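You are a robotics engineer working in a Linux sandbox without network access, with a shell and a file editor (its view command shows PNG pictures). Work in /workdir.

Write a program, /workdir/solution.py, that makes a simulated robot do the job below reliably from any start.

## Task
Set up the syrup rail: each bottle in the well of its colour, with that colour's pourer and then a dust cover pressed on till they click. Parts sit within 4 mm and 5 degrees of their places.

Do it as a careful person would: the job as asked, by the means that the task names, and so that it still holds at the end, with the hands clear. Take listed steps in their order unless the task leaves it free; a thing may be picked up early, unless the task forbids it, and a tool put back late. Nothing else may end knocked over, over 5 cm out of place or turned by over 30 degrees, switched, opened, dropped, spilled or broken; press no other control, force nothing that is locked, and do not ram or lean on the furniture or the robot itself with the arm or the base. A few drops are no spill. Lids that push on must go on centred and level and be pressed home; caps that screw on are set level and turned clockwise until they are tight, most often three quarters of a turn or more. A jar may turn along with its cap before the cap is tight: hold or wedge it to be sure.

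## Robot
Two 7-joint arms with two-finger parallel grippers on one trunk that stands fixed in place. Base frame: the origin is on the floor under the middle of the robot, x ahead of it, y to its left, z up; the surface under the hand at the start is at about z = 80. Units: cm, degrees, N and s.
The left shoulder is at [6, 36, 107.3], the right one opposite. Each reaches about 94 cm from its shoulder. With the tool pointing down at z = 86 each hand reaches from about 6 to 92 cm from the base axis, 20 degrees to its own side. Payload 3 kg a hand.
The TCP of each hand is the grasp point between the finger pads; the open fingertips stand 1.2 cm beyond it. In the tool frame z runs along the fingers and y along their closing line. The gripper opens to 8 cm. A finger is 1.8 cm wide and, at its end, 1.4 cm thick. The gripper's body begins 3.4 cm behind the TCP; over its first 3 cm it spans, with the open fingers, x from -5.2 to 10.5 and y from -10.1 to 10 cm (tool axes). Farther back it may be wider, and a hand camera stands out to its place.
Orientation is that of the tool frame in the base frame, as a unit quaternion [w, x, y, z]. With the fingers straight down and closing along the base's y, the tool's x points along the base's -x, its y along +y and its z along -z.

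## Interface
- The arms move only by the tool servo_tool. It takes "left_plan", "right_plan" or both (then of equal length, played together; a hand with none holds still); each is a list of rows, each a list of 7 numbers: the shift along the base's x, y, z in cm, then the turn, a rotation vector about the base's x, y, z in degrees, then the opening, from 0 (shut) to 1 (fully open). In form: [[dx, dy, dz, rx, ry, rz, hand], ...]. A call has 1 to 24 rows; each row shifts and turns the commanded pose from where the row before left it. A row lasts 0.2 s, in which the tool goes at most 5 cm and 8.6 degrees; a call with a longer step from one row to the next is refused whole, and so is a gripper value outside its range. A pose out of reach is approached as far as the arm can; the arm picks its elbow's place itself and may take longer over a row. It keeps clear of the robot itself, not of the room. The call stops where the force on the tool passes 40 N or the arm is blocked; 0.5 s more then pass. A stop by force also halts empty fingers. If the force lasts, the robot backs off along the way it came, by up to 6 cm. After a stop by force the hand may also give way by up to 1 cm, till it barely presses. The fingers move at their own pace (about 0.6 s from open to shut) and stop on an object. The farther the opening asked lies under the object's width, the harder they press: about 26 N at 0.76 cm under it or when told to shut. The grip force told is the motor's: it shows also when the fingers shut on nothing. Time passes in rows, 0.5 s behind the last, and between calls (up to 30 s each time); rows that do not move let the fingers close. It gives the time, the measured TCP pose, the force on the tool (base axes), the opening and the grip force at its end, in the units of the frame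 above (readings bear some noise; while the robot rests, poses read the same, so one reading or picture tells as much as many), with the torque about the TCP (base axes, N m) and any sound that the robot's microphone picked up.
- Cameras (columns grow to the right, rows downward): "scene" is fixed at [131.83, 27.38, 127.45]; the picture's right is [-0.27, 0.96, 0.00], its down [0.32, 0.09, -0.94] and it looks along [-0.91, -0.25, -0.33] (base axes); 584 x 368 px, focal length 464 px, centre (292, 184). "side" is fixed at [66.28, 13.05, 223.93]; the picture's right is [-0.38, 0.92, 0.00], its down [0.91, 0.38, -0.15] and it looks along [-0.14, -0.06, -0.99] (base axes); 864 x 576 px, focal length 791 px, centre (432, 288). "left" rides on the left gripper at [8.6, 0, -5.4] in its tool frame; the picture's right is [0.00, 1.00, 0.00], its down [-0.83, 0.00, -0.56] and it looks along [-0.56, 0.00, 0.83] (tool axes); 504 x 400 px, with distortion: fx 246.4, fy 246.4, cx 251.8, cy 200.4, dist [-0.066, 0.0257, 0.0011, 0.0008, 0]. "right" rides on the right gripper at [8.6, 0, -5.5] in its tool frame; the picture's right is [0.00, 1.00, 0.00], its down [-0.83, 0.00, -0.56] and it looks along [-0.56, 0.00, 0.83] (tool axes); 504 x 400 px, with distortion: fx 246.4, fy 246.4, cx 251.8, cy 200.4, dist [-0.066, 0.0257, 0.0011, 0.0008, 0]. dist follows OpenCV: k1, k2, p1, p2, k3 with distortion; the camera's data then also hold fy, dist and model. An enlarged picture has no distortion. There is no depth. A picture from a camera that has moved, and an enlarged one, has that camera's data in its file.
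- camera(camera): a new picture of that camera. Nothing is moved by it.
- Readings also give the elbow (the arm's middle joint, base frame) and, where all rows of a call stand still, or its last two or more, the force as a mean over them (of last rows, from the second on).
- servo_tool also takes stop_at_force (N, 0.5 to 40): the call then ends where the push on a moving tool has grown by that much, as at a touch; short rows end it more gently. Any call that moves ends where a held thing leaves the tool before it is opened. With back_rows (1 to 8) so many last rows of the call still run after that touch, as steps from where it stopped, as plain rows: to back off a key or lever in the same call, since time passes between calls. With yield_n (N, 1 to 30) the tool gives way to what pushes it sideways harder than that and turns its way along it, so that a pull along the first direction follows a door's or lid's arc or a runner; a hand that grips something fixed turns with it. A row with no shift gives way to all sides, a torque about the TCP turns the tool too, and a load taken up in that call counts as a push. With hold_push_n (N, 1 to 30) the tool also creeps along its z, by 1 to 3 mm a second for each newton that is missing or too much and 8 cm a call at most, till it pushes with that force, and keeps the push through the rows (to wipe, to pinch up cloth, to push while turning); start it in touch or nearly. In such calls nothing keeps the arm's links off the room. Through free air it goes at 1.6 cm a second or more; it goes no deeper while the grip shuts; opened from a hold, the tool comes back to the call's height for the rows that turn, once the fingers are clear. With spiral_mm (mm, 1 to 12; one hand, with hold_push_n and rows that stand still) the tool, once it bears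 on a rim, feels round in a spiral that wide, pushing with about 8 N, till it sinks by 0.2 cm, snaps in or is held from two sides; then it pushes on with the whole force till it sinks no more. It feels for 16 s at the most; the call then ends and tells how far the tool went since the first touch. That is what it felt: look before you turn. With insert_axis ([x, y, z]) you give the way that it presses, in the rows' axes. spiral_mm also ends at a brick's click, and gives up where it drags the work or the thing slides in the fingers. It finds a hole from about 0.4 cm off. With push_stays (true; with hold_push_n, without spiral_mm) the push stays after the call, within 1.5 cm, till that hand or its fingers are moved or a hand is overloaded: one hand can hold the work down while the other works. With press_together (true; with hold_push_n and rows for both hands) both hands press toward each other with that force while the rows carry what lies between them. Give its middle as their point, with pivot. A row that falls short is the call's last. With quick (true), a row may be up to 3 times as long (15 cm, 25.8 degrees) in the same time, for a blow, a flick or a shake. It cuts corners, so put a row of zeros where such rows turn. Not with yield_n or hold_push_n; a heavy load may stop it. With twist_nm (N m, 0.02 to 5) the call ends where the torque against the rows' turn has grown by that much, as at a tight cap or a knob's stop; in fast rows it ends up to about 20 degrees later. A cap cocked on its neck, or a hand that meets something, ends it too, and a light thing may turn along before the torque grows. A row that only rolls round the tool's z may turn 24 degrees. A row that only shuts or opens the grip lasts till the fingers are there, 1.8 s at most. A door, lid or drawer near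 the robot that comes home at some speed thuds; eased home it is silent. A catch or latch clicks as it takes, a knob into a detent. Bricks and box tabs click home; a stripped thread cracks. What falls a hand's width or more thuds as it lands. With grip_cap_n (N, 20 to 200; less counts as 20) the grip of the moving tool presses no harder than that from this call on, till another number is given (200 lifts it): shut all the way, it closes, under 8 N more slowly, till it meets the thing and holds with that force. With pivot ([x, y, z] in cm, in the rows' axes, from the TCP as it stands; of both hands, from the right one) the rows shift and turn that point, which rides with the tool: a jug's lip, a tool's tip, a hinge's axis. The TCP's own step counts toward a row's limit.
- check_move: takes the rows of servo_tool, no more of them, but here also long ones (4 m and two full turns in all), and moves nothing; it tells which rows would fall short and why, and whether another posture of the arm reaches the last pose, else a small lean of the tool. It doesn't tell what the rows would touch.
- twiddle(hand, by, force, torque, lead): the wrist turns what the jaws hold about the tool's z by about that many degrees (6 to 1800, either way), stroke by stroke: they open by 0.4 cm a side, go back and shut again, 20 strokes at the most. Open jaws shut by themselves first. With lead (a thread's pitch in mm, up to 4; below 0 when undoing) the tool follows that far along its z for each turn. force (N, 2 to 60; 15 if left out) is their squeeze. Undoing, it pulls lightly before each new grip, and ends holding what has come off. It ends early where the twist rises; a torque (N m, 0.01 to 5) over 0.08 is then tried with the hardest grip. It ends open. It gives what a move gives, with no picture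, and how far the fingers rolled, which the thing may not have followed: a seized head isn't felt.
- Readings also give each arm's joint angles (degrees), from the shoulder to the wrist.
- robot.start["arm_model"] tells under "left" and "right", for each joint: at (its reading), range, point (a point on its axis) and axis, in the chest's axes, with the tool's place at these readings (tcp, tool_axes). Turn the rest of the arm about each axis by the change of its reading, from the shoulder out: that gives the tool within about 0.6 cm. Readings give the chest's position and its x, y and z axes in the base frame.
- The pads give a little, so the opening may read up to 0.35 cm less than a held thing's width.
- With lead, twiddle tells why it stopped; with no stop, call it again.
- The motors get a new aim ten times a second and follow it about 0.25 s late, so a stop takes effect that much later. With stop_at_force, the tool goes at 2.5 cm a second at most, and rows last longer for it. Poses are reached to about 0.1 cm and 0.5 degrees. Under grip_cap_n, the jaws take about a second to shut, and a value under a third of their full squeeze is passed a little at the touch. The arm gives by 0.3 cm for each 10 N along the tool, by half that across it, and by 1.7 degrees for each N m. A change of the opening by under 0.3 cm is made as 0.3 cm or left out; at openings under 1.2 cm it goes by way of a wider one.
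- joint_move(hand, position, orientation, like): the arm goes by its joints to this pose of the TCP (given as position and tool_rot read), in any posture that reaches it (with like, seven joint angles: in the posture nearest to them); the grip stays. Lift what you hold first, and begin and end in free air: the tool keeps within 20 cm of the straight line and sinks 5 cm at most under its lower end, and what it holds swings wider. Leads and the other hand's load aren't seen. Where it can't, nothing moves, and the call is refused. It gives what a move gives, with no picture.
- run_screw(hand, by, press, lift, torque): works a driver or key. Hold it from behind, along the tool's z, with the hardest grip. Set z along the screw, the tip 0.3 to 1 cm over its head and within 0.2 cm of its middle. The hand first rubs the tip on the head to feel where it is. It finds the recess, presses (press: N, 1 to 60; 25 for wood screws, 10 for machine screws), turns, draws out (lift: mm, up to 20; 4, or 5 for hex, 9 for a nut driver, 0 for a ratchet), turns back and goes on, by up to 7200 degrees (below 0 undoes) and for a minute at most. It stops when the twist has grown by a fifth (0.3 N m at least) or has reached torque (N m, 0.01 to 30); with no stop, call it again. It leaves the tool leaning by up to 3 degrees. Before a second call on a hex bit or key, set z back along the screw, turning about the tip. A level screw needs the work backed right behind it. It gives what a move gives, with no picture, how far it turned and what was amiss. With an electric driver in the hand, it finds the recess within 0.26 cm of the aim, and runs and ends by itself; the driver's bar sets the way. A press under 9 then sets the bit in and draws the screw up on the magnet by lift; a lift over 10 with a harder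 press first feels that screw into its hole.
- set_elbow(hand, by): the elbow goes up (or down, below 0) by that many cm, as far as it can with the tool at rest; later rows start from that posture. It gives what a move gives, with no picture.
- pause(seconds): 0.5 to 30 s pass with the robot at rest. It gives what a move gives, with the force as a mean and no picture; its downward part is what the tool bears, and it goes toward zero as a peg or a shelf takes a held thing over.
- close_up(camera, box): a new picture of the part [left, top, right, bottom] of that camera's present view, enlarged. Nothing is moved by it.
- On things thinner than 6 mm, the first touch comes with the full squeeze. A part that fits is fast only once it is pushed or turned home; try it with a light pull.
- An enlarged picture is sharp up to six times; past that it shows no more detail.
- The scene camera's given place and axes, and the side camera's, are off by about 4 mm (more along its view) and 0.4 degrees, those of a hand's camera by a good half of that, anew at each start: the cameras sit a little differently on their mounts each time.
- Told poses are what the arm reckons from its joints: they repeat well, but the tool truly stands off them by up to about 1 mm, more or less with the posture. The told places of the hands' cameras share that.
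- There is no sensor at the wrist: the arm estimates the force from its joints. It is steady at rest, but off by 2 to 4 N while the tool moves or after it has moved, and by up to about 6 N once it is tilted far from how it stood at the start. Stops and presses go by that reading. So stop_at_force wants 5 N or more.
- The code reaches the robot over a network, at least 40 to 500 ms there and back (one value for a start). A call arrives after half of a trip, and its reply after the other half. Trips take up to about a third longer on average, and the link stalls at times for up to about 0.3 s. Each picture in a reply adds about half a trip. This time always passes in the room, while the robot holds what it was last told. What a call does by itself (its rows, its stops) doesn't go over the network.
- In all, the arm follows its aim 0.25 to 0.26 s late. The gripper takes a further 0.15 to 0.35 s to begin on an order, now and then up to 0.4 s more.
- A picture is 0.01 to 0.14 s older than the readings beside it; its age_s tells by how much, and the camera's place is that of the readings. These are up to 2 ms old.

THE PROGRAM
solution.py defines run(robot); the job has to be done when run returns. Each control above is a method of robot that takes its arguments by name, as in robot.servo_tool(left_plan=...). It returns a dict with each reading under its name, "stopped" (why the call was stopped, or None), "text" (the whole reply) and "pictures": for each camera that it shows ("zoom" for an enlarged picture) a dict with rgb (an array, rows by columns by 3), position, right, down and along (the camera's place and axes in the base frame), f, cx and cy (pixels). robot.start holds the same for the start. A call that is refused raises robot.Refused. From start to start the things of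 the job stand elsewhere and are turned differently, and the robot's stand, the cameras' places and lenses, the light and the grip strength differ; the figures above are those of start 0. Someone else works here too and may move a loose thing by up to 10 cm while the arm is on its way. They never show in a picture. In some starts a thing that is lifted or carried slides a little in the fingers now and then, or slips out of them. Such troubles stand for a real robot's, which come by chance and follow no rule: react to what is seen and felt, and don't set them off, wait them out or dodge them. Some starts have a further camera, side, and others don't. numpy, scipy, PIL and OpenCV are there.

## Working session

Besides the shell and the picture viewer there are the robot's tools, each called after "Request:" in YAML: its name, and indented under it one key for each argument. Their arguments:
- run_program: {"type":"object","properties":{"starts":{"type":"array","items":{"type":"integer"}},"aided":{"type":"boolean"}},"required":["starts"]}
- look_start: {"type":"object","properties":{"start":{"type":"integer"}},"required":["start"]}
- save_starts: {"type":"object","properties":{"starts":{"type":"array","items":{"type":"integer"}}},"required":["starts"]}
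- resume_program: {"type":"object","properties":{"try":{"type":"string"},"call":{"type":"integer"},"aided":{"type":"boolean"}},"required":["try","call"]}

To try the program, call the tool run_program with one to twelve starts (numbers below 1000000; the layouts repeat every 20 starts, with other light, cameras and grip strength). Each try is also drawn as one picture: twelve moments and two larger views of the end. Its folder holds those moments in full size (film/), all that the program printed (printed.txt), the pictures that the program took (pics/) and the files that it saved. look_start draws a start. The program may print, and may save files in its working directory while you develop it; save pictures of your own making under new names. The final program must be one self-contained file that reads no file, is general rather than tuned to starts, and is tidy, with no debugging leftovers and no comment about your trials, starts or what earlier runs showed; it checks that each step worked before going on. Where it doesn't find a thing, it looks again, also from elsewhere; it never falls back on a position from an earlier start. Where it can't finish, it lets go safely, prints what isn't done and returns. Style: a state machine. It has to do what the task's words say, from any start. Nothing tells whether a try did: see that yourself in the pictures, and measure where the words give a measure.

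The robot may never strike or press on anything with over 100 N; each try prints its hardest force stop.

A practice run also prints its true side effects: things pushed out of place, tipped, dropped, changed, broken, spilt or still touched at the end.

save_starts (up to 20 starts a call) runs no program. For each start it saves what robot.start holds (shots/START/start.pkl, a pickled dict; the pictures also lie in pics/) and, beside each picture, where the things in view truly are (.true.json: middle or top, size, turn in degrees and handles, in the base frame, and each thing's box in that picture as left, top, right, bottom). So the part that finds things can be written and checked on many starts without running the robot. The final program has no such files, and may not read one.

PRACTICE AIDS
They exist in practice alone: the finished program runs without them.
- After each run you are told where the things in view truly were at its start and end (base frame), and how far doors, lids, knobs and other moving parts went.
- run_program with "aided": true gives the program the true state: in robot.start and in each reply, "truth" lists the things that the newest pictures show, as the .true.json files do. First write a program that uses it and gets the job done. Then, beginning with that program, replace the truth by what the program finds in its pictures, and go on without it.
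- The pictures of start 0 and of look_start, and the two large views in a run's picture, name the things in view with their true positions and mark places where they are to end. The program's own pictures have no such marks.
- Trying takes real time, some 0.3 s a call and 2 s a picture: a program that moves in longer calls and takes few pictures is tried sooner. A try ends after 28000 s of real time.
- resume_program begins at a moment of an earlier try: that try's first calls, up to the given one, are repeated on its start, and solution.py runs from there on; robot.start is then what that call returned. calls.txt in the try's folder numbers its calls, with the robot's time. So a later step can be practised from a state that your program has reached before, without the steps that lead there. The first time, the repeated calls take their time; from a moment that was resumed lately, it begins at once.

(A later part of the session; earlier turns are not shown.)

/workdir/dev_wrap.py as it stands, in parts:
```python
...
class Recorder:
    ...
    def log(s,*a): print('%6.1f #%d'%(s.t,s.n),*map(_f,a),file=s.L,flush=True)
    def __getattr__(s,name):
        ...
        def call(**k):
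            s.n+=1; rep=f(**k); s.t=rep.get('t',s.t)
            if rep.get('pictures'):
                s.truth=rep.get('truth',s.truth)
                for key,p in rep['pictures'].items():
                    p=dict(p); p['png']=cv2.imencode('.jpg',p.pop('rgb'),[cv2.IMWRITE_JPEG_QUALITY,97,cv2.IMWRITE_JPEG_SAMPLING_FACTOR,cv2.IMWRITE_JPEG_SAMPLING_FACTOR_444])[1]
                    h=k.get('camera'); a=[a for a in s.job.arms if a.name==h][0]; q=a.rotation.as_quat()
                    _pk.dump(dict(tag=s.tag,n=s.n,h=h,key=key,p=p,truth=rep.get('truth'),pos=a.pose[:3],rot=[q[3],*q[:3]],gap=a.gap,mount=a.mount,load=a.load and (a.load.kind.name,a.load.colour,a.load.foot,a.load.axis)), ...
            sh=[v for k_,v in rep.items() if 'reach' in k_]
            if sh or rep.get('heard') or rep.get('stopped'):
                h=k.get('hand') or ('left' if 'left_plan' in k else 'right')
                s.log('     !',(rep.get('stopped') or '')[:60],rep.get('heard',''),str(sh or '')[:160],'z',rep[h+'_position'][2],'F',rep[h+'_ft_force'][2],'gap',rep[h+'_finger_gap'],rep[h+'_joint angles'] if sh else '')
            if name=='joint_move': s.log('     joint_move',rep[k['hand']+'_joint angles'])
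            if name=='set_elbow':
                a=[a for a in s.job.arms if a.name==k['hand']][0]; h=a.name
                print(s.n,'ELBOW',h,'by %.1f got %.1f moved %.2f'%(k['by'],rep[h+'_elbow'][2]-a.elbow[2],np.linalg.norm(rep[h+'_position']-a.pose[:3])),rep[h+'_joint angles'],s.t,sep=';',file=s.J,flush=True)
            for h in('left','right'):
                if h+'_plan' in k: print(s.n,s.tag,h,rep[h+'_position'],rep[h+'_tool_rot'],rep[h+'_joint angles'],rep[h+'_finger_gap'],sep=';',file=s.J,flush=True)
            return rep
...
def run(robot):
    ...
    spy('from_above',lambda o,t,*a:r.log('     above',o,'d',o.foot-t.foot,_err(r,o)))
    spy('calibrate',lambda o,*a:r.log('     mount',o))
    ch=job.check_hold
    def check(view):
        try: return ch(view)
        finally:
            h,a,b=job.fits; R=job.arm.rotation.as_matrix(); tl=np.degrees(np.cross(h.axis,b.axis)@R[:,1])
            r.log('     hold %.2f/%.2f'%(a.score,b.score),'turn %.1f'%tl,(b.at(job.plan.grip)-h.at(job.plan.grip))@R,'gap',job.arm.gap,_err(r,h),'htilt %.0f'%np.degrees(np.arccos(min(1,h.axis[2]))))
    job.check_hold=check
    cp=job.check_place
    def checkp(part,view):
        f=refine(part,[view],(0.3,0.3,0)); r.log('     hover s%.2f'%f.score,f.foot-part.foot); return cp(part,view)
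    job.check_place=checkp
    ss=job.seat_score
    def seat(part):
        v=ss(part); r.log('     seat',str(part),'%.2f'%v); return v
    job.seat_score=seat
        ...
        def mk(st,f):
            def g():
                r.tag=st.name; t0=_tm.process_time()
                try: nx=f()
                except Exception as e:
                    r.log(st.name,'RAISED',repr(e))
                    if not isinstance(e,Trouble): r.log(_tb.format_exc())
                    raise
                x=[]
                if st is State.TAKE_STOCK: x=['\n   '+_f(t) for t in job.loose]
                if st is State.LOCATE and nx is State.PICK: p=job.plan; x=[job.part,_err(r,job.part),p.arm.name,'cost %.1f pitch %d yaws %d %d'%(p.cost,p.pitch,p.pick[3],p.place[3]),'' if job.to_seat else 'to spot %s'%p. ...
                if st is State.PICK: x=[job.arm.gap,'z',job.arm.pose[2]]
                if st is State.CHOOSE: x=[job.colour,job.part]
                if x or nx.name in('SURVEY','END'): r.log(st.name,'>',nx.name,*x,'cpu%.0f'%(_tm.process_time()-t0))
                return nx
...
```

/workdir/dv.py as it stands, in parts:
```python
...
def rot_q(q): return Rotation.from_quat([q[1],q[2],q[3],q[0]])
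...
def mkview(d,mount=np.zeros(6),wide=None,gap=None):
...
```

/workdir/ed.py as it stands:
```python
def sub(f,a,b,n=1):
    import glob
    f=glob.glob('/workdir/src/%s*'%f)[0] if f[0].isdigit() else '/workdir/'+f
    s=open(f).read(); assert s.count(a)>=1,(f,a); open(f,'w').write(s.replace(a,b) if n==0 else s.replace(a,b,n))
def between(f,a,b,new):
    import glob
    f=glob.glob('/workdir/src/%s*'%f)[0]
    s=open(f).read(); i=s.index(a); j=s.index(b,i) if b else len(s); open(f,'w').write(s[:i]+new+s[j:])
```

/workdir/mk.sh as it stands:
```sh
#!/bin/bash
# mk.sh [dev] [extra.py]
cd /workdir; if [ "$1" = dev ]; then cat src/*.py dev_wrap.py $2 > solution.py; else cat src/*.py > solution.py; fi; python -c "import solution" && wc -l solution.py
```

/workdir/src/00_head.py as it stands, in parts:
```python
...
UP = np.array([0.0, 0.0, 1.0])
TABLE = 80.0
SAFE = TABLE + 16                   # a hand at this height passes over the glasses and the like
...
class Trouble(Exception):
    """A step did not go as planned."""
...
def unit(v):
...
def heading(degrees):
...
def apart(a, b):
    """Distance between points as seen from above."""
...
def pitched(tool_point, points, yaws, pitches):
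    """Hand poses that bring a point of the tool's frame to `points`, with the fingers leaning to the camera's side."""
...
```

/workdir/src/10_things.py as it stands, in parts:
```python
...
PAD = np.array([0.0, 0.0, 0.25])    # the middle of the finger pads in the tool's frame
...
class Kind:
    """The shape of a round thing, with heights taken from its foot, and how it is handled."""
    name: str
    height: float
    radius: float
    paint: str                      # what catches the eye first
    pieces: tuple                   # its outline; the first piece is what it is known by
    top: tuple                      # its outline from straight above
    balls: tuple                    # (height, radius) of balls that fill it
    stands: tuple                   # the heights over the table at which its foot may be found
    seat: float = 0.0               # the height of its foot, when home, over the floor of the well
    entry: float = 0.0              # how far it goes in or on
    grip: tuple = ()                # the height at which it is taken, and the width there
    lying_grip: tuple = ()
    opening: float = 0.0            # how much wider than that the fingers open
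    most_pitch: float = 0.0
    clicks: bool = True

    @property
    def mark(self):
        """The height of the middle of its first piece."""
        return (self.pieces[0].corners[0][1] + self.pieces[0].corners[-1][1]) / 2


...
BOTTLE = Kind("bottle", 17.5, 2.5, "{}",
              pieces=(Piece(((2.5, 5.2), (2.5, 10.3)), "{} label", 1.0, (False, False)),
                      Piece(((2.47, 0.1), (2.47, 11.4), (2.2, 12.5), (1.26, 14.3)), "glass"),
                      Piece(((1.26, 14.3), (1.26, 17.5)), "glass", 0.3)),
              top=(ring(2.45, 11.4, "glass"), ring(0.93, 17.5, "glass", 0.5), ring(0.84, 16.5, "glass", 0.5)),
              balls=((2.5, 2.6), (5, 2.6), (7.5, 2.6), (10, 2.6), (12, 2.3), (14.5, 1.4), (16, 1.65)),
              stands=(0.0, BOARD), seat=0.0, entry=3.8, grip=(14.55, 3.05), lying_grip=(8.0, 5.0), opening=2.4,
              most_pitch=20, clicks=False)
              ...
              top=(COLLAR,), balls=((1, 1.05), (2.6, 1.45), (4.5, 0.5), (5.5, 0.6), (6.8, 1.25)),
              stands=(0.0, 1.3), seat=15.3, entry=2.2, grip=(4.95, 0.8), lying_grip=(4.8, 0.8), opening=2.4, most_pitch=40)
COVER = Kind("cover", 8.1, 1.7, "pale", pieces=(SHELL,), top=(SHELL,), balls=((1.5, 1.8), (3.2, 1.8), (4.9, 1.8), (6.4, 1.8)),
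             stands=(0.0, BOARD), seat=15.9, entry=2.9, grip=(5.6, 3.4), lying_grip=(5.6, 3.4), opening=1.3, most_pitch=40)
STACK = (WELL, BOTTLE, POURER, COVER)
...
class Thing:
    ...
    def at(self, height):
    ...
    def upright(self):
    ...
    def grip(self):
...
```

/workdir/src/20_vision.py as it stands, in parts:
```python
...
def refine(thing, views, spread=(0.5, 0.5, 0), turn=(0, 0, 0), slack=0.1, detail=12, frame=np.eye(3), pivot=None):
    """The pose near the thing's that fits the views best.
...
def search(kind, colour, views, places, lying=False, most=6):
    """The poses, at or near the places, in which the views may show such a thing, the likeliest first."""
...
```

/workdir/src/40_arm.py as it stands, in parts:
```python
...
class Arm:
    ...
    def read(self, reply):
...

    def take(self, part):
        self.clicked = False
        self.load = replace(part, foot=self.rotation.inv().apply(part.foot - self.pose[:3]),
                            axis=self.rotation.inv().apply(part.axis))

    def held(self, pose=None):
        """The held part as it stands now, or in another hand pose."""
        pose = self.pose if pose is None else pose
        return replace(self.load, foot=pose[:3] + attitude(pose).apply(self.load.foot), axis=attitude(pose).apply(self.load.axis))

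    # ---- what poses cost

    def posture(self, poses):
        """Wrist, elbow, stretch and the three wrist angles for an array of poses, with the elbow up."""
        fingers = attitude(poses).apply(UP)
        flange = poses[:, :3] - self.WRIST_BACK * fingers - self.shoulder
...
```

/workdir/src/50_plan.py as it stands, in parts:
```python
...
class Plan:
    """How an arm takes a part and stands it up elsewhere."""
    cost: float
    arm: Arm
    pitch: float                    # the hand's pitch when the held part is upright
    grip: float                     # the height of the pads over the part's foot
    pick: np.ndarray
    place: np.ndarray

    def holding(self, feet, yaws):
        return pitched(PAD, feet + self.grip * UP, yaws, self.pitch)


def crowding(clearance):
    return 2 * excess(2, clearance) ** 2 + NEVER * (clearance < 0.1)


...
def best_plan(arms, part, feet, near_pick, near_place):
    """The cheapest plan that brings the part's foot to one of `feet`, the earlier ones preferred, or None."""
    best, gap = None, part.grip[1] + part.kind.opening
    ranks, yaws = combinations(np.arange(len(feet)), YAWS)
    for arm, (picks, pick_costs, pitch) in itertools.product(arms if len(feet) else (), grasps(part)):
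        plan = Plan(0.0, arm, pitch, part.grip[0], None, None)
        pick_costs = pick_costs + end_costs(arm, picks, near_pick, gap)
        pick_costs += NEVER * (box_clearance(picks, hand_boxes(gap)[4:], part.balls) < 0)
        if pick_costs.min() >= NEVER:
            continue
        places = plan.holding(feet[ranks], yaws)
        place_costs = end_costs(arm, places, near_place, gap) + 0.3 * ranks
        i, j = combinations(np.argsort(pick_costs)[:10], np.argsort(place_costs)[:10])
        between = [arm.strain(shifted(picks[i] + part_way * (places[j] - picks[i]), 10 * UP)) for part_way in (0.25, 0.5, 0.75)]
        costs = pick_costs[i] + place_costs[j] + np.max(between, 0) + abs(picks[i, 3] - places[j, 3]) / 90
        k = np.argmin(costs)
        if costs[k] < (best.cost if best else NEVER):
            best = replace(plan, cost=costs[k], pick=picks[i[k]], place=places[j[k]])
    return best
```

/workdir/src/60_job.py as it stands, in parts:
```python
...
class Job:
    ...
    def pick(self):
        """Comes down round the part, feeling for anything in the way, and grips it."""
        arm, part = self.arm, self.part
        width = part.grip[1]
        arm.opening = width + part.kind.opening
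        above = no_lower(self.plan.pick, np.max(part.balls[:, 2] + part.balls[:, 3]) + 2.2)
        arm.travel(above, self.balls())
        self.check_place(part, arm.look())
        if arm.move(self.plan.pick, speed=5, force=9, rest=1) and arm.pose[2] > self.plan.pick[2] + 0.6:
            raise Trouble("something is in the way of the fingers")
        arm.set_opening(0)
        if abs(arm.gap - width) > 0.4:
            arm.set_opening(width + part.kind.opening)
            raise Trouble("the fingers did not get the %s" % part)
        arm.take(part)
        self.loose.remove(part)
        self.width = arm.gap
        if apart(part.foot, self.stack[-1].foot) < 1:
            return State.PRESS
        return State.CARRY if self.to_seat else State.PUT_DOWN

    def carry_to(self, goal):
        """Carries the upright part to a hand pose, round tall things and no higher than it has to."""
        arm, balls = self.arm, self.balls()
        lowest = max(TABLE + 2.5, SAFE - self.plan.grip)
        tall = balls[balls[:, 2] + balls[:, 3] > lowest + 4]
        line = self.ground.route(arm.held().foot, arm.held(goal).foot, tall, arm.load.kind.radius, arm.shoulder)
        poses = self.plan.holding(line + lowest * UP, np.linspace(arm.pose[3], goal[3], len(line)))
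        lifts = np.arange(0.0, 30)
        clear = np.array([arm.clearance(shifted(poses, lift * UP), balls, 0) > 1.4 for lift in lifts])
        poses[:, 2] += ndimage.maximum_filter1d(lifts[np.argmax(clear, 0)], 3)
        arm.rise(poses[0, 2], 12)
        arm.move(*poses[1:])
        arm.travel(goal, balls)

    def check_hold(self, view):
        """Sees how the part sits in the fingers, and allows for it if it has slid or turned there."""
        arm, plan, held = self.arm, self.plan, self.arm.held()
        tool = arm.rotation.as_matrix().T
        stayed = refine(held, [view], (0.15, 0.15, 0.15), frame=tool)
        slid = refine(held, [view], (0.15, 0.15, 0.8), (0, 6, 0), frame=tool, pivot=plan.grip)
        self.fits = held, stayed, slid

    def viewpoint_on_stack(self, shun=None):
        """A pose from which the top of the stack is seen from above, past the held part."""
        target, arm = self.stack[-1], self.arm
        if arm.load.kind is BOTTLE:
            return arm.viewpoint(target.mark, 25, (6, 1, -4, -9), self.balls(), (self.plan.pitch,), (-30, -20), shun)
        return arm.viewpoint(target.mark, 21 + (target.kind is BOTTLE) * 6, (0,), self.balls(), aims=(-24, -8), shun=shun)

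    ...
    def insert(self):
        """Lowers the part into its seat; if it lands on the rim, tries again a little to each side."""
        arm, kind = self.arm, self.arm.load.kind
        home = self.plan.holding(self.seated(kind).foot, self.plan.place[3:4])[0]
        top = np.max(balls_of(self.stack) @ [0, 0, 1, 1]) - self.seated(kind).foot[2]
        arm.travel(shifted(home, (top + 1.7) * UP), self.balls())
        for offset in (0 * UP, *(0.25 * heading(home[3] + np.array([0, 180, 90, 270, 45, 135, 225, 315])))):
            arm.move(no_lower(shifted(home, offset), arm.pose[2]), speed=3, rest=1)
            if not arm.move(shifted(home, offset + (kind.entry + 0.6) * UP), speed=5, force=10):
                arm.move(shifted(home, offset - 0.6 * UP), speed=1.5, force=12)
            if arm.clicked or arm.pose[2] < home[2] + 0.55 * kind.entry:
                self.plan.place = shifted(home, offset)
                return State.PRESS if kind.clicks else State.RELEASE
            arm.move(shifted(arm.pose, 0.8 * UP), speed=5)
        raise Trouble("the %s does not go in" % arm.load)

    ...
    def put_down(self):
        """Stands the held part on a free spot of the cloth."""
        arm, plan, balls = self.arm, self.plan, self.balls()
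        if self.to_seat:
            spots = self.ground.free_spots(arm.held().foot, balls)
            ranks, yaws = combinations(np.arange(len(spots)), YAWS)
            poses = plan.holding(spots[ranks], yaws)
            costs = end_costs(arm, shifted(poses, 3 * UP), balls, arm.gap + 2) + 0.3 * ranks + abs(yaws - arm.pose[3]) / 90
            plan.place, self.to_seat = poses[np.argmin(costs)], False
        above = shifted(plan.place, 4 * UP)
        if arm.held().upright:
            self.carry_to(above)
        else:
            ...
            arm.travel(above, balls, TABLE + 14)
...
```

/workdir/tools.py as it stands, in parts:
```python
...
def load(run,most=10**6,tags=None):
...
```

```bash
cd /workdir && cat > t17.py <<'E'
from dv import *
K={k.name:k for k in STACK}
for run in sys.argv[2:]:
    for d in load(run,tags=['AIM']):
        if d['key']=='zoom' or not d['load'] or d['load'][0]!=sys.argv[1]: continue
        v=mkview(d); R=rot_q(d['rot']); k=K[d['load'][0]]; tool=R.as_matrix().T
        h=Thing(k,d['load'][1],d['pos']+R.apply(d['load'][2]),R.apply(d['load'][3])); g=k.grip[0]
        a=refine(h,[v],(.15,.15,.15),frame=tool); b=refine(h,[v],(.15,.15,.8),(0,6,0),frame=tool,pivot=g)
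        L=[x for x in d['truth'] if ('syrup bottle' if k is BOTTLE else k.name) in x['name']]; m=k.height/2
        x=min(L,key=lambda x:np.linalg.norm(x['centre']-h.at(m)))
        print(run[4:],d['n'],'%.2f/%.2f'%(a.score,b.score),'turn %4.1f'%np.degrees(np.cross(h.axis,b.axis)@tool[1]),(tool@(b.at(g)-h.at(g))).round(2),'gap',d['gap'],'| true',(tool@(x['centre']-h.at(m))).round(2),'tilt',x['tilt'],'h %.0f'%np.degrees(np.arccos(min(1,h.axis[2]))),'| left',(tool@(x['centre']-b.at(m))).round(2))
E
python t17.py bottle 015_start15 015_start4 015_start11 015_start17;  python t17.py pourer 013_start9 013_start0; python t17.py cover 013_start9
```

```text
start15 81 0.49/0.50 turn  0.5 [-0.05  0.03  0.09] gap 3.14 | true [-0.12 -0.   -0.06] tilt 1 h 0 | left [-0.11 -0.03 -0.16]
start15 106 0.41/0.49 turn  4.4 [-0.13 -0.07  0.22] gap 2.96 | true [0.47 0.01 0.09] tilt 5 h 1 | left [ 0.16  0.08 -0.15]
start15 169 0.44/0.48 turn  2.4 [-0.04  0.   -0.01] gap 3.0 | true [ 0.18 -0.02  0.06] tilt 3 h 0 | left [-0.02 -0.02  0.05]
start15 200 0.64/0.64 turn  0.5 [-0.04  0.01 -0.04] gap 3.02 | true [ 0.01 -0.    0.09] tilt 0 h 0 | left [-0.   -0.01  0.13]
start15 223 0.71/0.71 turn -0.3 [-0.36  0.05 -0.14] gap 2.96 | true [-0.41 -0.    0.01] tilt 0 h 0 | left [-0.03 -0.05  0.15]
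start4 78 0.53/0.55 turn  1.4 [ 0.   -0.01 -0.18] gap 3.04 | true [ 0.06 -0.03 -0.03] tilt 1 h 0 | left [-0.08 -0.02  0.14]
start4 111 0.47/0.47 turn  0.5 [-0.05  0.04  0.07] gap 3.04 | true [ 0.09 -0.04  0.03] tilt 1 h 0 | left [ 0.09 -0.07 -0.04]
start4 134 0.61/0.62 turn  1.0 [-0.19  0.03  0.1 ] gap 3.02 | true [-0.05  0.01  0.01] tilt 0 h 0 | left [ 0.04 -0.02 -0.09]
start4 158 0.67/0.67 turn  0.7 [-0.12 -0.02 -0.18] gap 2.99 | true [-0.09 -0.06 -0.03] tilt 0 h 0 | left [-0.04 -0.04  0.15]
start11 57 0.48/0.50 turn  1.3 [-0.02 -0.06  0.12] gap 3.04 | true [ 0.15 -0.05  0.04] tilt 1 h 0 | left [ 0.05  0.02 -0.08]
start11 81 0.56/0.56 turn  0.0 [-0.04 -0.04 -0.11] gap 3.04 | true [-0.07 -0.02  0.01] tilt 0 h 0 | left [-0.03  0.03  0.12]
start11 104 0.64/0.65 turn  1.5 [-0.01  0.06 -0.1 ] gap 2.96 | true [0.1  0.04 0.03] tilt 0 h 0 | left [-0.05 -0.02  0.14]
start11 128 0.67/0.68 turn  1.2 [-0.16  0.04 -0.06] gap 3.0 | true [ 0.01  0.02 -0.01] tilt 0 h 0 | left [ 0.05 -0.02  0.05]
start17 56 0.61/0.60 turn  1.1 [ 0.26 -0.07 -0.19] gap 2.96 | true [ 0.22 -0.08  0.05] tilt 0 h 0 | left [-0.14 -0.02  0.24]
start17 80 0.53/0.52 turn  1.2 [ 0.06 -0.09 -0.08] gap 3.01 | true [ 0.08  0.02 -0.01] tilt 0 h 0 | left [-0.11  0.11  0.07]
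start17 103 0.64/0.65 turn  1.1 [ 0.17 -0.08 -0.36] gap 3.04 | true [ 0.1  -0.03 -0.02] tilt 0 h 0 | left [-0.18  0.06  0.34]
start17 126 0.66/0.66 turn  0.8 [-0.03  0.02 -0.35] gap 2.98 | true [-0.06  0.04 -0.01] tilt 0 h 0 | left [-0.11  0.02  0.34]
start9 140 0.46/0.48 turn -3.6 [-0.5   0.07  0.6 ] gap 0.83 | true [ 0.15 -0.11 -0.44] tilt 5 h 5 | left [ 0.71 -0.18 -1.02]
start9 164 0.50/0.50 turn -1.9 [-0.39  0.1   0.58] gap 0.83 | true [ 0.01 -0.06  0.02] tilt 10 h 10 | left [ 0.43 -0.16 -0.56]
start9 186 0.56/0.56 turn -1.7 [-0.12  0.03  0.35] gap 0.83 | true [ 0.06 -0.05 -0.05] tilt 16 h 16 | left [ 0.21 -0.08 -0.41]
start9 208 0.54/0.56 turn -3.3 [-0.19  0.04  0.52] gap 0.83 | true [ 0.   -0.01 -0.  ] tilt 15 h 15 | left [ 0.25 -0.05 -0.52]
start0 145 0.43/0.47 turn -4.7 [-0.29  0.11  0.71] gap 0.81 | true [ 0.13  0.17 -0.02] tilt 5 h 5 | left [ 0.5   0.06 -0.71]
start0 168 0.50/0.50 turn -1.0 [-0.3   0.11  0.19] gap 0.81 | true [ 0.04  0.04 -0.4 ] tilt 15 h 15 | left [ 0.35 -0.07 -0.59]
start0 190 0.49/0.54 turn -5.6 [-0.17 -0.15  0.33] gap 0.81 | true [-0.11 -0.04 -0.35] tilt 15 h 15 | left [ 0.15  0.11 -0.68]
start0 212 0.53/0.57 turn -5.7 [-0.11  0.04  0.86] gap 0.81 | true [ 0.02  0.07 -0.02] tilt 15 h 15 | left [ 0.23  0.03 -0.88]
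start9 231 0.68/0.68 turn  1.5 [ 0.03 -0.03 -0.09] gap 3.46 | true [-0.01 -0.03 -0.04] tilt 5 h 5 | left [-0.08  0.    0.04]
start9 256 0.61/0.76 turn 11.5 [ 0.    0.09 -1.38] gap 3.38 | true [-0.04  0.06  0.04] tilt 0 h 0 | left [-0.35 -0.03  1.38]
start9 281 0.64/0.77 turn  7.0 [ 0.19 -0.01 -1.31] gap 3.38 | true [-0.04 -0.03  0.04] tilt 15 h 15 | left [-0.43 -0.03  1.36]
start9 307 0.51/0.53 turn -3.9 [ 0.39  0.33 -0.37] gap 3.35 | true [-0.16  0.08  0.  ] tilt 15 h 15 | left [-0.45 -0.25  0.38]
```

```bash
cd /workdir && python - <<'E'
from ed import *
between('40','    def take(','    def held(','''    def take(self, part):
        """Notes how a part sits in the hand; the fingers have centred it between them."""
        foot, axis = self.rotation.inv().apply([part.foot - self.pose[:3], part.axis]) * [1, 0, 1]
        self.load = replace(part, foot=foot, axis=unit(axis))

    @property
    def load_pitch(self):
        """The hand's pitch at which the held part is upright."""
        return np.degrees(np.arctan2(self.load.axis[0], -self.load.axis[2]))

    def holding(self, feet, yaws):
        """Hand poses that stand the held part upright at `feet`."""
        return pitched(self.load.foot, feet, yaws, self.load_pitch)

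''')
between('50','    pitch: float ','def crowding','''    pick: np.ndarray
    place: np.ndarray


''')
sub('50','''        plan = Plan(0.0, arm, pitch, part.grip[0], None, None)
''','')
sub('50','places = plan.holding(feet[ranks], yaws)','places = pitched(PAD, feet[ranks] + part.grip[0] * UP, yaws, pitch)')
sub('50','best = replace(plan, cost=costs[k], pick=picks[i[k]], place=places[j[k]])','best = Plan(costs[k], arm, picks[i[k]], places[j[k]])')
sub('10','''    grip: tuple = () ''','''    play: float = 0.0               # how far off the middle it still finds its way in
    grip: tuple = () ''')
sub('10','entry=3.8,','entry=3.8, play=0.5,'); sub('10','entry=2.2,','entry=2.2, play=0.28,'); sub('10','entry=2.9,','entry=2.9, play=0.28,')
sub('60','''        arm.take(part)
''','''        arm.take(part)
        arm.clicked = False
''')
sub('60','''    def carry_to(self, goal):''','''    def carry_to(self, goal, spare=0.0):''')
sub('60','lowest = max(TABLE + 2.5, SAFE - self.plan.grip)','lowest = max(TABLE + 2.5, SAFE - arm.pose[2] + arm.held().foot[2]) + spare')
sub('60','poses = self.plan.holding(line','poses = arm.holding(line')
sub('60','balls, 0) > 1.4 for','balls, 0) > 1.4 + spare for')
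sub('60','(self.plan.pitch,), (-30','(arm.load_pitch,), (-30')
between('60','    def check_hold(','    def viewpoint_on_stack','''    def check_hold(self, view):
        """Sees whether the part still sits right in the fingers; allows for a bottle that has swung there."""
        arm, held = self.arm, self.arm.held()
        if abs(arm.gap - self.width) > 0.25:
            raise Trouble("the %s has slid in the fingers" % held)
        if held.kind is BOTTLE:
            fit = refine(held, [view], (0.15, 0.15, 0.2), (0, 5, 0), frame=arm.rotation.as_matrix().T, pivot=held.grip[0])
            if apart(fit.foot, held.foot) > 0.35:
                arm.take(fit)

''')
sub('60','home = self.plan.holding(self.seated','home = arm.holding(self.seated')
sub('60','(0 * UP, *(0.25 * heading(home[3] + np.array([0, 180, 90, 270, 45, 135, 225, 315]))))','(0 * UP, *(kind.play * heading(home[3] + np.array([0, 180, 90, 270]))))')
sub('60','poses = plan.holding(spots','poses = arm.holding(spots')
sub('60','            self.carry_to(above)','            self.carry_to(above, 1.5)')
s=open('dev_wrap.py').read()
i=s.index('    def check(view):'); j=s.index('    job.check_hold=check')
s=s[:i]+'''    def check(view):
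        h=job.arm.held(); R=job.arm.rotation.as_matrix(); L=[x for x in (r.truth or []) if ('syrup bottle' if h.kind is BOTTLE else h.kind.name) in x['name']]; m=h.at(h.kind.height/2)
        x=min(L,key=lambda x:np.linalg.norm(x['centre']-m),default=None); p0=job.arm.load_pitch
        r.log('     hold gap',job.arm.gap,*(['true off',(x['centre']-m)@R,'tilt',x['tilt'],'/ %.0f'%np.degrees(np.arccos(min(1,h.axis[2])))] if x else []))
        ch(view)
        if job.arm.load_pitch!=p0: r.log('     corrected pitch by %.1f'%(job.arm.load_pitch-p0))
'''+s[j:]
s=s.replace("(p.cost,p.pitch,p.pick[3]","(p.cost,np.hypot(*p.place[4:]),p.pick[3]")
open('dev_wrap.py','w').write(s)
sub('t16.py','p.pitch','np.hypot(*p.place[4:])'); sub('t8.py','p.pitch','np.hypot(*p.place[4:])')
E
grep -n "plan\.\(grip\|pitch\|holding\)" src/*.py; python t16.py 015_start15; ./mk.sh dev; cat > rep.py <<'E'
import sys,glob,re
# short report of a batch: rep.py 016
for d in sorted(glob.glob('runs/%s_*'%sys.argv[1])):
    L=open(d+'/log.txt').read().split('\n'); print('==',d[5:],L[-2][:90])
    ev=[]
    for l in L:
        if 'RAISED' in l or 'corrected' in l or 'joint_move' in l or 'LOCATE > SURVEY' in l or 'thud' in l or 'to spot' in l or 'Traceback' in l: ev.append(re.sub(r' +',' ',l)[:150])
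        elif 'true off' in l:
            v=eval(re.search(r'\[.*\]',l).group(0))
            if max(map(abs,v))>.35: ev.append(re.sub(r' +',' ',l))
    for e in ev[:int(sys.argv[2]) if len(sys.argv)>2 else 14]: print('  ',e)
    g=lambda p:[float(x) for x in re.findall(p,'\n'.join(L))]
    print('   hover min',min(g(r'hover s(-?[\d.]+)'),default=None),'above min',min(g(r'above .* s(-?[\d.]+) '),default=None),'seat',g(r'seat .* ([\d.]+)'),'events',len(ev))
E
```

```text
015_start15 12 fix427 43s  l15:3 l5:1 l0:0 l0:0 l10:6 l0:1 r14:5 r10:4 l0:2 l20:3 r20:4 r14:3 4s
1405 solution.py
```

Request:
run_program:
  starts: [0,4,11,15,17]
  aided: true

```text
start 0: the program ran to its end; ended at 644 s after 346 calls; force stops 0; side effects: none; picture: runs/016_start0/film.png
truly, at the start (base frame, cm): syrup rail middle [62.5, 4.8, 82.3], turned -94.0 degrees; grenadine syrup bottle middle [59.6, 32.9, 89.6], turned -78.0 degrees; honey syrup bottle middle [49.9, 41.1, 89.6], turned -98.0 degrees; mint syrup bottle middle [58.9, 41.8, 89.6], turned -81.0 degrees; violet syrup bottle middle [50.6, 32.2, 89.6], turned -90.0 degrees; red pourer middle [52.5, -33.2, 85.3], turned -76.0 degrees; clear dust cover middle [57.8, -19.5, 84.9], turned -76.0 degrees; yellow pourer middle [49.6, -21.5, 85.3], turned -76.0 degrees; clear dust cover middle [59.3, -25.3, 84.9], turned -76.0 degrees; green pourer middle [53.9, -39.0, 85.3], turned -76.0 degrees; clear dust cover middle [60.7, -31.1, 84.9], turned -76.0 degrees; purple pourer middle [51.0, -27.3, 85.3], turned -76.0 degrees; clear dust cover middle [62.2, -36.9, 84.9], turned -76.0 degrees; pourer board middle [56.1, -29.2, 81.7], turned -76.0 degrees; syrup bottle board middle [54.7, 37.0, 80.4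], turned -86.0 degrees; shot glass middle [73.0, -38.0, 83.0], turned -90.0 degrees
truly, at the end (base frame, cm): syrup rail middle [62.5, 4.8, 82.3], turned -94.0 degrees; grenadine syrup bottle middle [63.2, 16.9, 89.5], turned -75.0 degrees; honey syrup bottle middle [62.6, 8.8, 89.5], turned -97.0 degrees; mint syrup bottle middle [62.3, 0.8, 89.5], turned -81.0 degrees; violet syrup bottle middle [61.6, -7.2, 89.5], turned -93.0 degrees; red pourer middle [63.2, 16.9, 100.1], turned 66.0 degrees; clear dust cover middle [63.2, 16.9, 100.8], turned -75.0 degrees; yellow pourer middle [62.6, 8.8, 100.1], turned -75.0 degrees; clear dust cover middle [62.6, 8.8, 100.8], turned -7.0 degrees; green pourer middle [62.3, 0.8, 100.1], turned -106.0 degrees; clear dust cover middle [62.3, 0.8, 100.8], turned -77.0 degrees; purple pourer middle [61.6, -7.2, 100.1], turned -66.0 degrees; clear dust cover middle [61.6, -7.2, 100.8], turned -76.0 degrees

start 4: the program ran to its end; ended at 1091 s after 723 calls; force stops 0; side effects: none; picture: runs/016_start4/film.png
truly, at the start (base frame, cm): syrup rail middle [69.5, 6.1, 82.3], turned -91.0 degrees; grenadine syrup bottle middle [58.5, 30.4, 89.6], turned -87.0 degrees; honey syrup bottle middle [50.3, 40.1, 89.6], turned -107.0 degrees; mint syrup bottle middle [59.2, 39.3, 89.6], turned -90.0 degrees; violet syrup bottle middle [49.5, 31.1, 89.6], turned -99.0 degrees; red pourer middle [51.8, -29.2, 85.3], turned -93.0 degrees; clear dust cover middle [61.0, -17.8, 84.9], turned -93.0 degrees; yellow pourer middle [52.5, -17.3, 85.3], turned -93.0 degrees; clear dust cover middle [60.6, -23.8, 84.9], turned -93.0 degrees; green pourer middle [51.4, -35.2, 85.3], turned -93.0 degrees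; clear dust cover middle [60.3, -29.7, 84.9], turned -93.0 degrees; purple pourer middle [52.1, -23.2, 85.3], turned -93.0 degrees; clear dust cover middle [59.9, -35.7, 84.9], turned -93.0 degrees; syrup bottle board middle [54.4, 35.2, 80.4], turned -95.0 degrees; pourer board middle [56.5, -26.5, 81.7], turned -93.0 degrees; bottle cap middle [71.5, 46.4, 91.6], turned -80.0 degrees
truly, at the end (base frame, cm): syrup rail middle [69.5, 6.1, 82.3], turned -91.0 degrees; grenadine syrup bottle middle [69.8, 18.0, 89.5], turned -85.0 degrees; honey syrup bottle middle [69.6, 10.2, 89.5], turned -108.0 degrees; mint syrup bottle middle [69.4, 2.1, 89.5], turned -89.0 degrees; violet syrup bottle middle [69.3, -5.8, 89.5], turned -138.0 degrees; red pourer middle [69.8, 18.0, 100.1], turned -43.0 degrees; clear dust cover middle [56.0, 1.0, 84.0], turned -155.0 degrees; yellow pourer middle [69.6, 10.2, 100.1], turned -94.0 degrees; clear dust cover middle [69.8, 18.0, 100.8], turned -4.0 degrees; green pourer middle [69.4, 2.1, 100.1], turned 87.0 degrees; clear dust cover middle [69.6, 10.2, 100.8], turned 25.0 degrees; purple pourer middle [69.3, -5.8, 100.1], turned -123.0 degrees; clear dust cover middle [69.3, -5.8, 100.8], turned -95.0 degrees

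start 11: the program ran to its end; ended at 909 s after 527 calls; force stops 0; side effects: none; picture: runs/016_start11/film.png
truly, at the start (base frame, cm): syrup rail middle [65.7, 8.6, 82.3], turned -89.0 degrees; grenadine syrup bottle middle [59.4, 33.4, 89.6], turned -94.0 degrees; honey syrup bottle middle [52.5, 44.1, 89.6], turned -114.0 degrees; mint syrup bottle middle [61.3, 42.2, 89.6], turned -97.0 degrees; violet syrup bottle middle [50.6, 35.3, 89.6], turned -106.0 degrees; red pourer middle [51.4, -26.4, 85.3], turned -103.0 degrees; clear dust cover middle [62.4, -16.6, 84.9], turned -103.0 degrees; yellow pourer middle [54.1, -14.7, 85.3], turned -103.0 degrees; clear dust cover middle [61.0, -22.4, 84.9], turned -103.0 degrees; green pourer middle [50.0, -32.2, 85.3], turned -103.0 degrees; clear dust cover middle [59.7, -28.3, 84.9], turned -103.0 degrees; purple pourer middle [52.7, -20.5, 85.3], turned -103.0 degrees; clear dust cover middle [58.3, -34.1, 84.9], turned -103.0 degrees; pourer board middle [56.5, -24.4, 81.7], turned -103.0 degrees; shot glass middle [73.0, -38.0, 83.0], turned -90.0 degrees; syrup bottle board middle [56.0, 38.7, 80.4], turned -102.0 degrees
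truly, at the end (base frame, cm): syrup rail middle [65.7, 8.6, 82.3], turned -89.0 degrees; grenadine syrup bottle middle [65.4, 20.6, 89.5], turned -93.0 degrees; honey syrup bottle middle [65.6, 12.5, 89.5], turned -115.0 degrees; mint syrup bottle middle [65.7, 4.5, 89.5], turned -95.0 degrees; violet syrup bottle middle [65.9, -3.3, 89.5], turned -108.0 degrees; red pourer middle [65.4, 20.6, 100.1], turned -33.0 degrees; clear dust cover middle [65.4, 20.6, 100.8], turned -104.0 degrees; yellow pourer middle [65.6, 12.5, 100.1], turned -103.0 degrees; clear dust cover middle [65.9, -3.3, 100.8], turned -152.0 degrees; green pourer middle [65.7, 4.5, 100.1], turned 87.0 degrees; clear dust cover middle [65.6, 12.5, 100.8], turned 7.0 degrees; purple pourer middle [65.9, -3.3, 100.1], turned -123.0 degrees; clear dust cover middle [65.7, 4.5, 100.8], turned 57.0 degrees

start 15: the program ran to its end; ended at 825 s after 426 calls; force stops 0; side effects: none; picture: runs/016_start15/film.png
truly, at the start (base frame, cm): syrup rail middle [69.5, 7.1, 82.3], turned -78.0 degrees; grenadine syrup bottle middle [58.6, 33.4, 89.6], turned -87.0 degrees; honey syrup bottle middle [50.4, 43.1, 89.6], turned -107.0 degrees; mint syrup bottle middle [59.4, 42.3, 89.6], turned -90.0 degrees; violet syrup bottle middle [49.7, 34.1, 89.6], turned -99.0 degrees; red pourer middle [48.4, -30.7, 85.3], turned -91.0 degrees; clear dust cover middle [57.1, -18.8, 84.9], turned -91.0 degrees; yellow pourer middle [48.6, -18.7, 85.3], turned -91.0 degrees; clear dust cover middle [57.0, -24.8, 84.9], turned -91.0 degrees; green pourer middle [48.3, -36.7, 85.3], turned -91.0 degrees; clear dust cover middle [56.9, -30.8, 84.9], turned -91.0 degrees; purple pourer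 middle [48.5, -24.7, 85.3], turned -91.0 degrees; clear dust cover middle [56.8, -36.8, 84.9], turned -91.0 degrees; pourer board middle [53.0, -27.7, 81.7], turned -91.0 degrees; syrup bottle board middle [54.5, 38.2, 80.4], turned -95.0 degrees; bottle cap middle [71.5, 46.4, 91.6], turned -80.0 degrees
truly, at the end (base frame, cm): syrup rail middle [69.5, 7.1, 82.3], turned -78.0 degrees; grenadine syrup bottle middle [67.1, 18.9, 89.5], turned -85.0 degrees; honey syrup bottle middle [68.6, 11.0, 89.5], turned -106.0 degrees; mint syrup bottle middle [70.4, 3.1, 89.5], turned -137.0 degrees; violet syrup bottle middle [72.1, -4.6, 89.5], turned -148.0 degrees; red pourer middle [67.1, 18.9, 100.1], turned -41.0 degrees; clear dust cover middle [67.1, 18.9, 100.8], turned -92.0 degrees; yellow pourer middle [68.6, 11.0, 100.1], turned -92.0 degrees; clear dust cover middle [68.6, 11.0, 100.8], turned 16.0 degrees; green pourer middle [70.4, 3.1, 100.1], turned 62.0 degrees; clear dust cover middle [70.4, 3.1, 100.8], turned -11.0 degrees; purple pourer middle [72.1, -4.6, 100.1], turned 34.0 degrees; clear dust cover middle [72.1, -4.6, 100.8], turned 8.0 degrees

start 17: the program ran to its end; ended at 661 s after 339 calls; force stops 0; side effects: none; picture: runs/016_start17/film.png
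truly, at the start (base frame, cm): syrup rail middle [67.2, 9.5, 82.3], turned -112.0 degrees; grenadine syrup bottle middle [58.9, 34.7, 89.6], turned -81.0 degrees; honey syrup bottle middle [49.7, 43.6, 89.6], turned -101.0 degrees; mint syrup bottle middle [58.7, 43.7, 89.6], turned -84.0 degrees; violet syrup bottle middle [49.9, 34.6, 89.6], turned -93.0 degrees; red pourer middle [54.4, -28.9, 85.3], turned -89.0 degrees; clear dust cover middle [62.6, -16.7, 84.9], turned -89.0 degrees; yellow pourer middle [54.1, -16.9, 85.3], turned -89.0 degrees; clear dust cover middle [62.8, -22.7, 84.9], turned -89.0 degrees; green pourer middle [54.6, -34.9, 85.3], turned -89.0 degrees; clear dust cover middle [62.9, -28.7, 84.9], turned -89.0 degrees; purple pourer middle [54.3, -22.9, 85.3], turned -89.0 degrees; clear dust cover middle [63.1, -34.7, 84.9], turned -89.0 degrees; pourer board middle [58.8, -25.8, 81.7], turned -89.0 degrees; shot glass middle [73.0, -38.0, 83.0], turned -90.0 degrees; syrup bottle board middle [54.3, 39.2, 80.4], turned -89.0 degrees
truly, at the end (base frame, cm): syrup rail middle [67.2, 9.5, 82.3], turned -112.0 degrees; grenadine syrup bottle middle [71.7, 20.6, 89.5], turned -77.0 degrees; honey syrup bottle middle [68.6, 13.1, 89.5], turned -106.0 degrees; mint syrup bottle middle [65.7, 5.6, 89.5], turned -85.0 degrees; violet syrup bottle middle [62.7, -1.6, 89.5], turned -95.0 degrees; red pourer middle [71.7, 20.6, 100.1], turned -39.0 degrees; clear dust cover middle [71.7, 20.6, 100.8], turned -26.0 degrees; yellow pourer middle [68.6, 13.1, 100.1], turned -99.0 degrees; clear dust cover middle [68.6, 13.1, 100.8], turned 12.0 degrees; green pourer middle [65.7, 5.6, 100.1], turned -49.0 degrees; clear dust cover middle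 [65.7, 5.6, 100.8], turned -19.0 degrees; purple pourer middle [62.7, -1.6, 100.1], turned -78.0 degrees; clear dust cover middle [62.7, -1.6, 100.8], turned -89.0 degrees
```

```bash
cd /workdir && python rep.py 016 26
```

```text
== 016_start0  643.6 #346 PRINT The syrup rail is set up.
   hover min 0.44 above min 0.67 seat [0.57, 0.62, 1.0, 0.91] events 0
== 016_start11  909.3 #527 PRINT The syrup rail is set up.
    479.9 #259 joint_move [40.6, -73.2, -41.1, 137.5, -41.0, 105.9, -77.1]
    498.3 #272 CARRY RAISED Dropped('the cover slipped out of the right hand')
    523.8 #284 joint_move [40.5, -73.3, -41.0, 137.3, -40.8, 105.8, -77.3]
    653.5 #361 LOCATE > SURVEY cpu1
    692.0 #386 LOCATE > SURVEY cpu0
    734.3 #415 LOCATE > SURVEY cpu1
    772.8 #440 LOCATE > SURVEY cpu1
    807.8 #464 LOCATE RAISED Trouble('no hand can get at the cover')
    822.8 #473 LOCATE > PICK cover@[60.77, -22.5, 82.19] ax[-0.92, -0.12, 0.36] s0.69 err[0.13, -0.0, -0.44] tilt66 clear left cost 9.2 pitch 18 yaws 7 -
   hover min 0.43 above min 0.39 seat [0.34, 0.87, 0.96, 0.96, 0.9] events 9
== 016_start15  825.1 #426 PRINT The syrup rail is set up.
    177.7 #81 hold gap 3.04 true off [0.38, -0.04, 0.1] tilt 5 / 0
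    177.7 #81 corrected pitch by -4.5
    392.4 #194 hold gap 0.72 true off [-0.25, 0.07, 1.29] tilt 5 / 0
    424.3 #215 INSERT RAISED Trouble('the green pourer does not go in')
    516.0 #261 ! stopped in row 16 (right hand): the held thing left the tool thud z 100.78 F -0.5 gap 0.0 
    516.0 #261 CARRY RAISED Dropped('the purple pourer slipped out of the right hand')
   hover min 0.46 above min 0.82 seat [0.14, 0.82, 0.93, 0.94, 0.99] events 6
== 016_start17  661.0 #339 PRINT The syrup rail is set up.
   hover min 0.36 above min 0.71 seat [0.97, 0.94, 0.92, 0.97] events 0
== 016_start4 1091.2 #723 PRINT Not done: cover of the green well
    414.6 #238 ! stopped in row 13 (left hand): the held thing left the tool; thud z 99.12 F 0.1 gap 2.41 
    414.6 #238 CARRY RAISED Dropped('the cover slipped out of the left hand')
    445.4 #257 joint_move [40.3, -72.5, -40.8, 137.4, -40.8, 105.7, -76.8]
    614.4 #357 LOCATE > SURVEY cpu1
    655.8 #379 joint_move [40.3, -73.3, -40.9, 137.5, -40.9, 105.8, -77.0]
    666.1 #387 LOCATE > PICK cover@[63.2, 22.26, 81.22] ax[-0.67, -0.74, 0.06] s0.96 err[-0.19, -0.16, -0.22] tilt90 clear left cost 7.1 pitch 36 yaws 48
    704.0 #411 CARRY RAISED Dropped('the cover slipped out of the left hand')
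    768.5 #452 hold gap 3.31 true off [-0.21, -0.02, 0.94] tilt 175 / 5
    788.6 #471 INSERT RAISED Trouble('the cover does not go in')
    814.8 #491 hold gap 3.42 true off [-0.2, -0.05, 0.85] tilt 175 / 5
    835.4 #510 INSERT RAISED Trouble('the cover does not go in')
    861.8 #530 hold gap 3.42 true off [-0.19, 0.02, 0.83] tilt 175 / 5
    881.9 #549 INSERT RAISED Trouble('the cover does not go in')
    908.9 #570 hold gap 3.31 true off [-0.19, -0.03, 0.86] tilt 175 / 5
    929.1 #589 INSERT RAISED Trouble('the cover does not go in')
    955.3 #609 hold gap 3.42 true off [-0.2, -0.02, 0.89] tilt 175 / 5
    975.4 #628 INSERT RAISED Trouble('the cover does not go in')
   1001.8 #649 hold gap 3.42 true off [-0.12, -0.02, 0.88] tilt 175 / 5
   1022.2 #668 INSERT RAISED Trouble('the cover does not go in')
   1048.0 #688 hold gap 3.31 true off [-0.2, 0.01, 0.92] tilt 175 / 5
   1068.0 #707 INSERT RAISED Trouble('the cover does not go in')
   hover min 0.42 above min 0.34 seat [0.4, 0.36, 0.99, 0.98, 0.99] events 21
```

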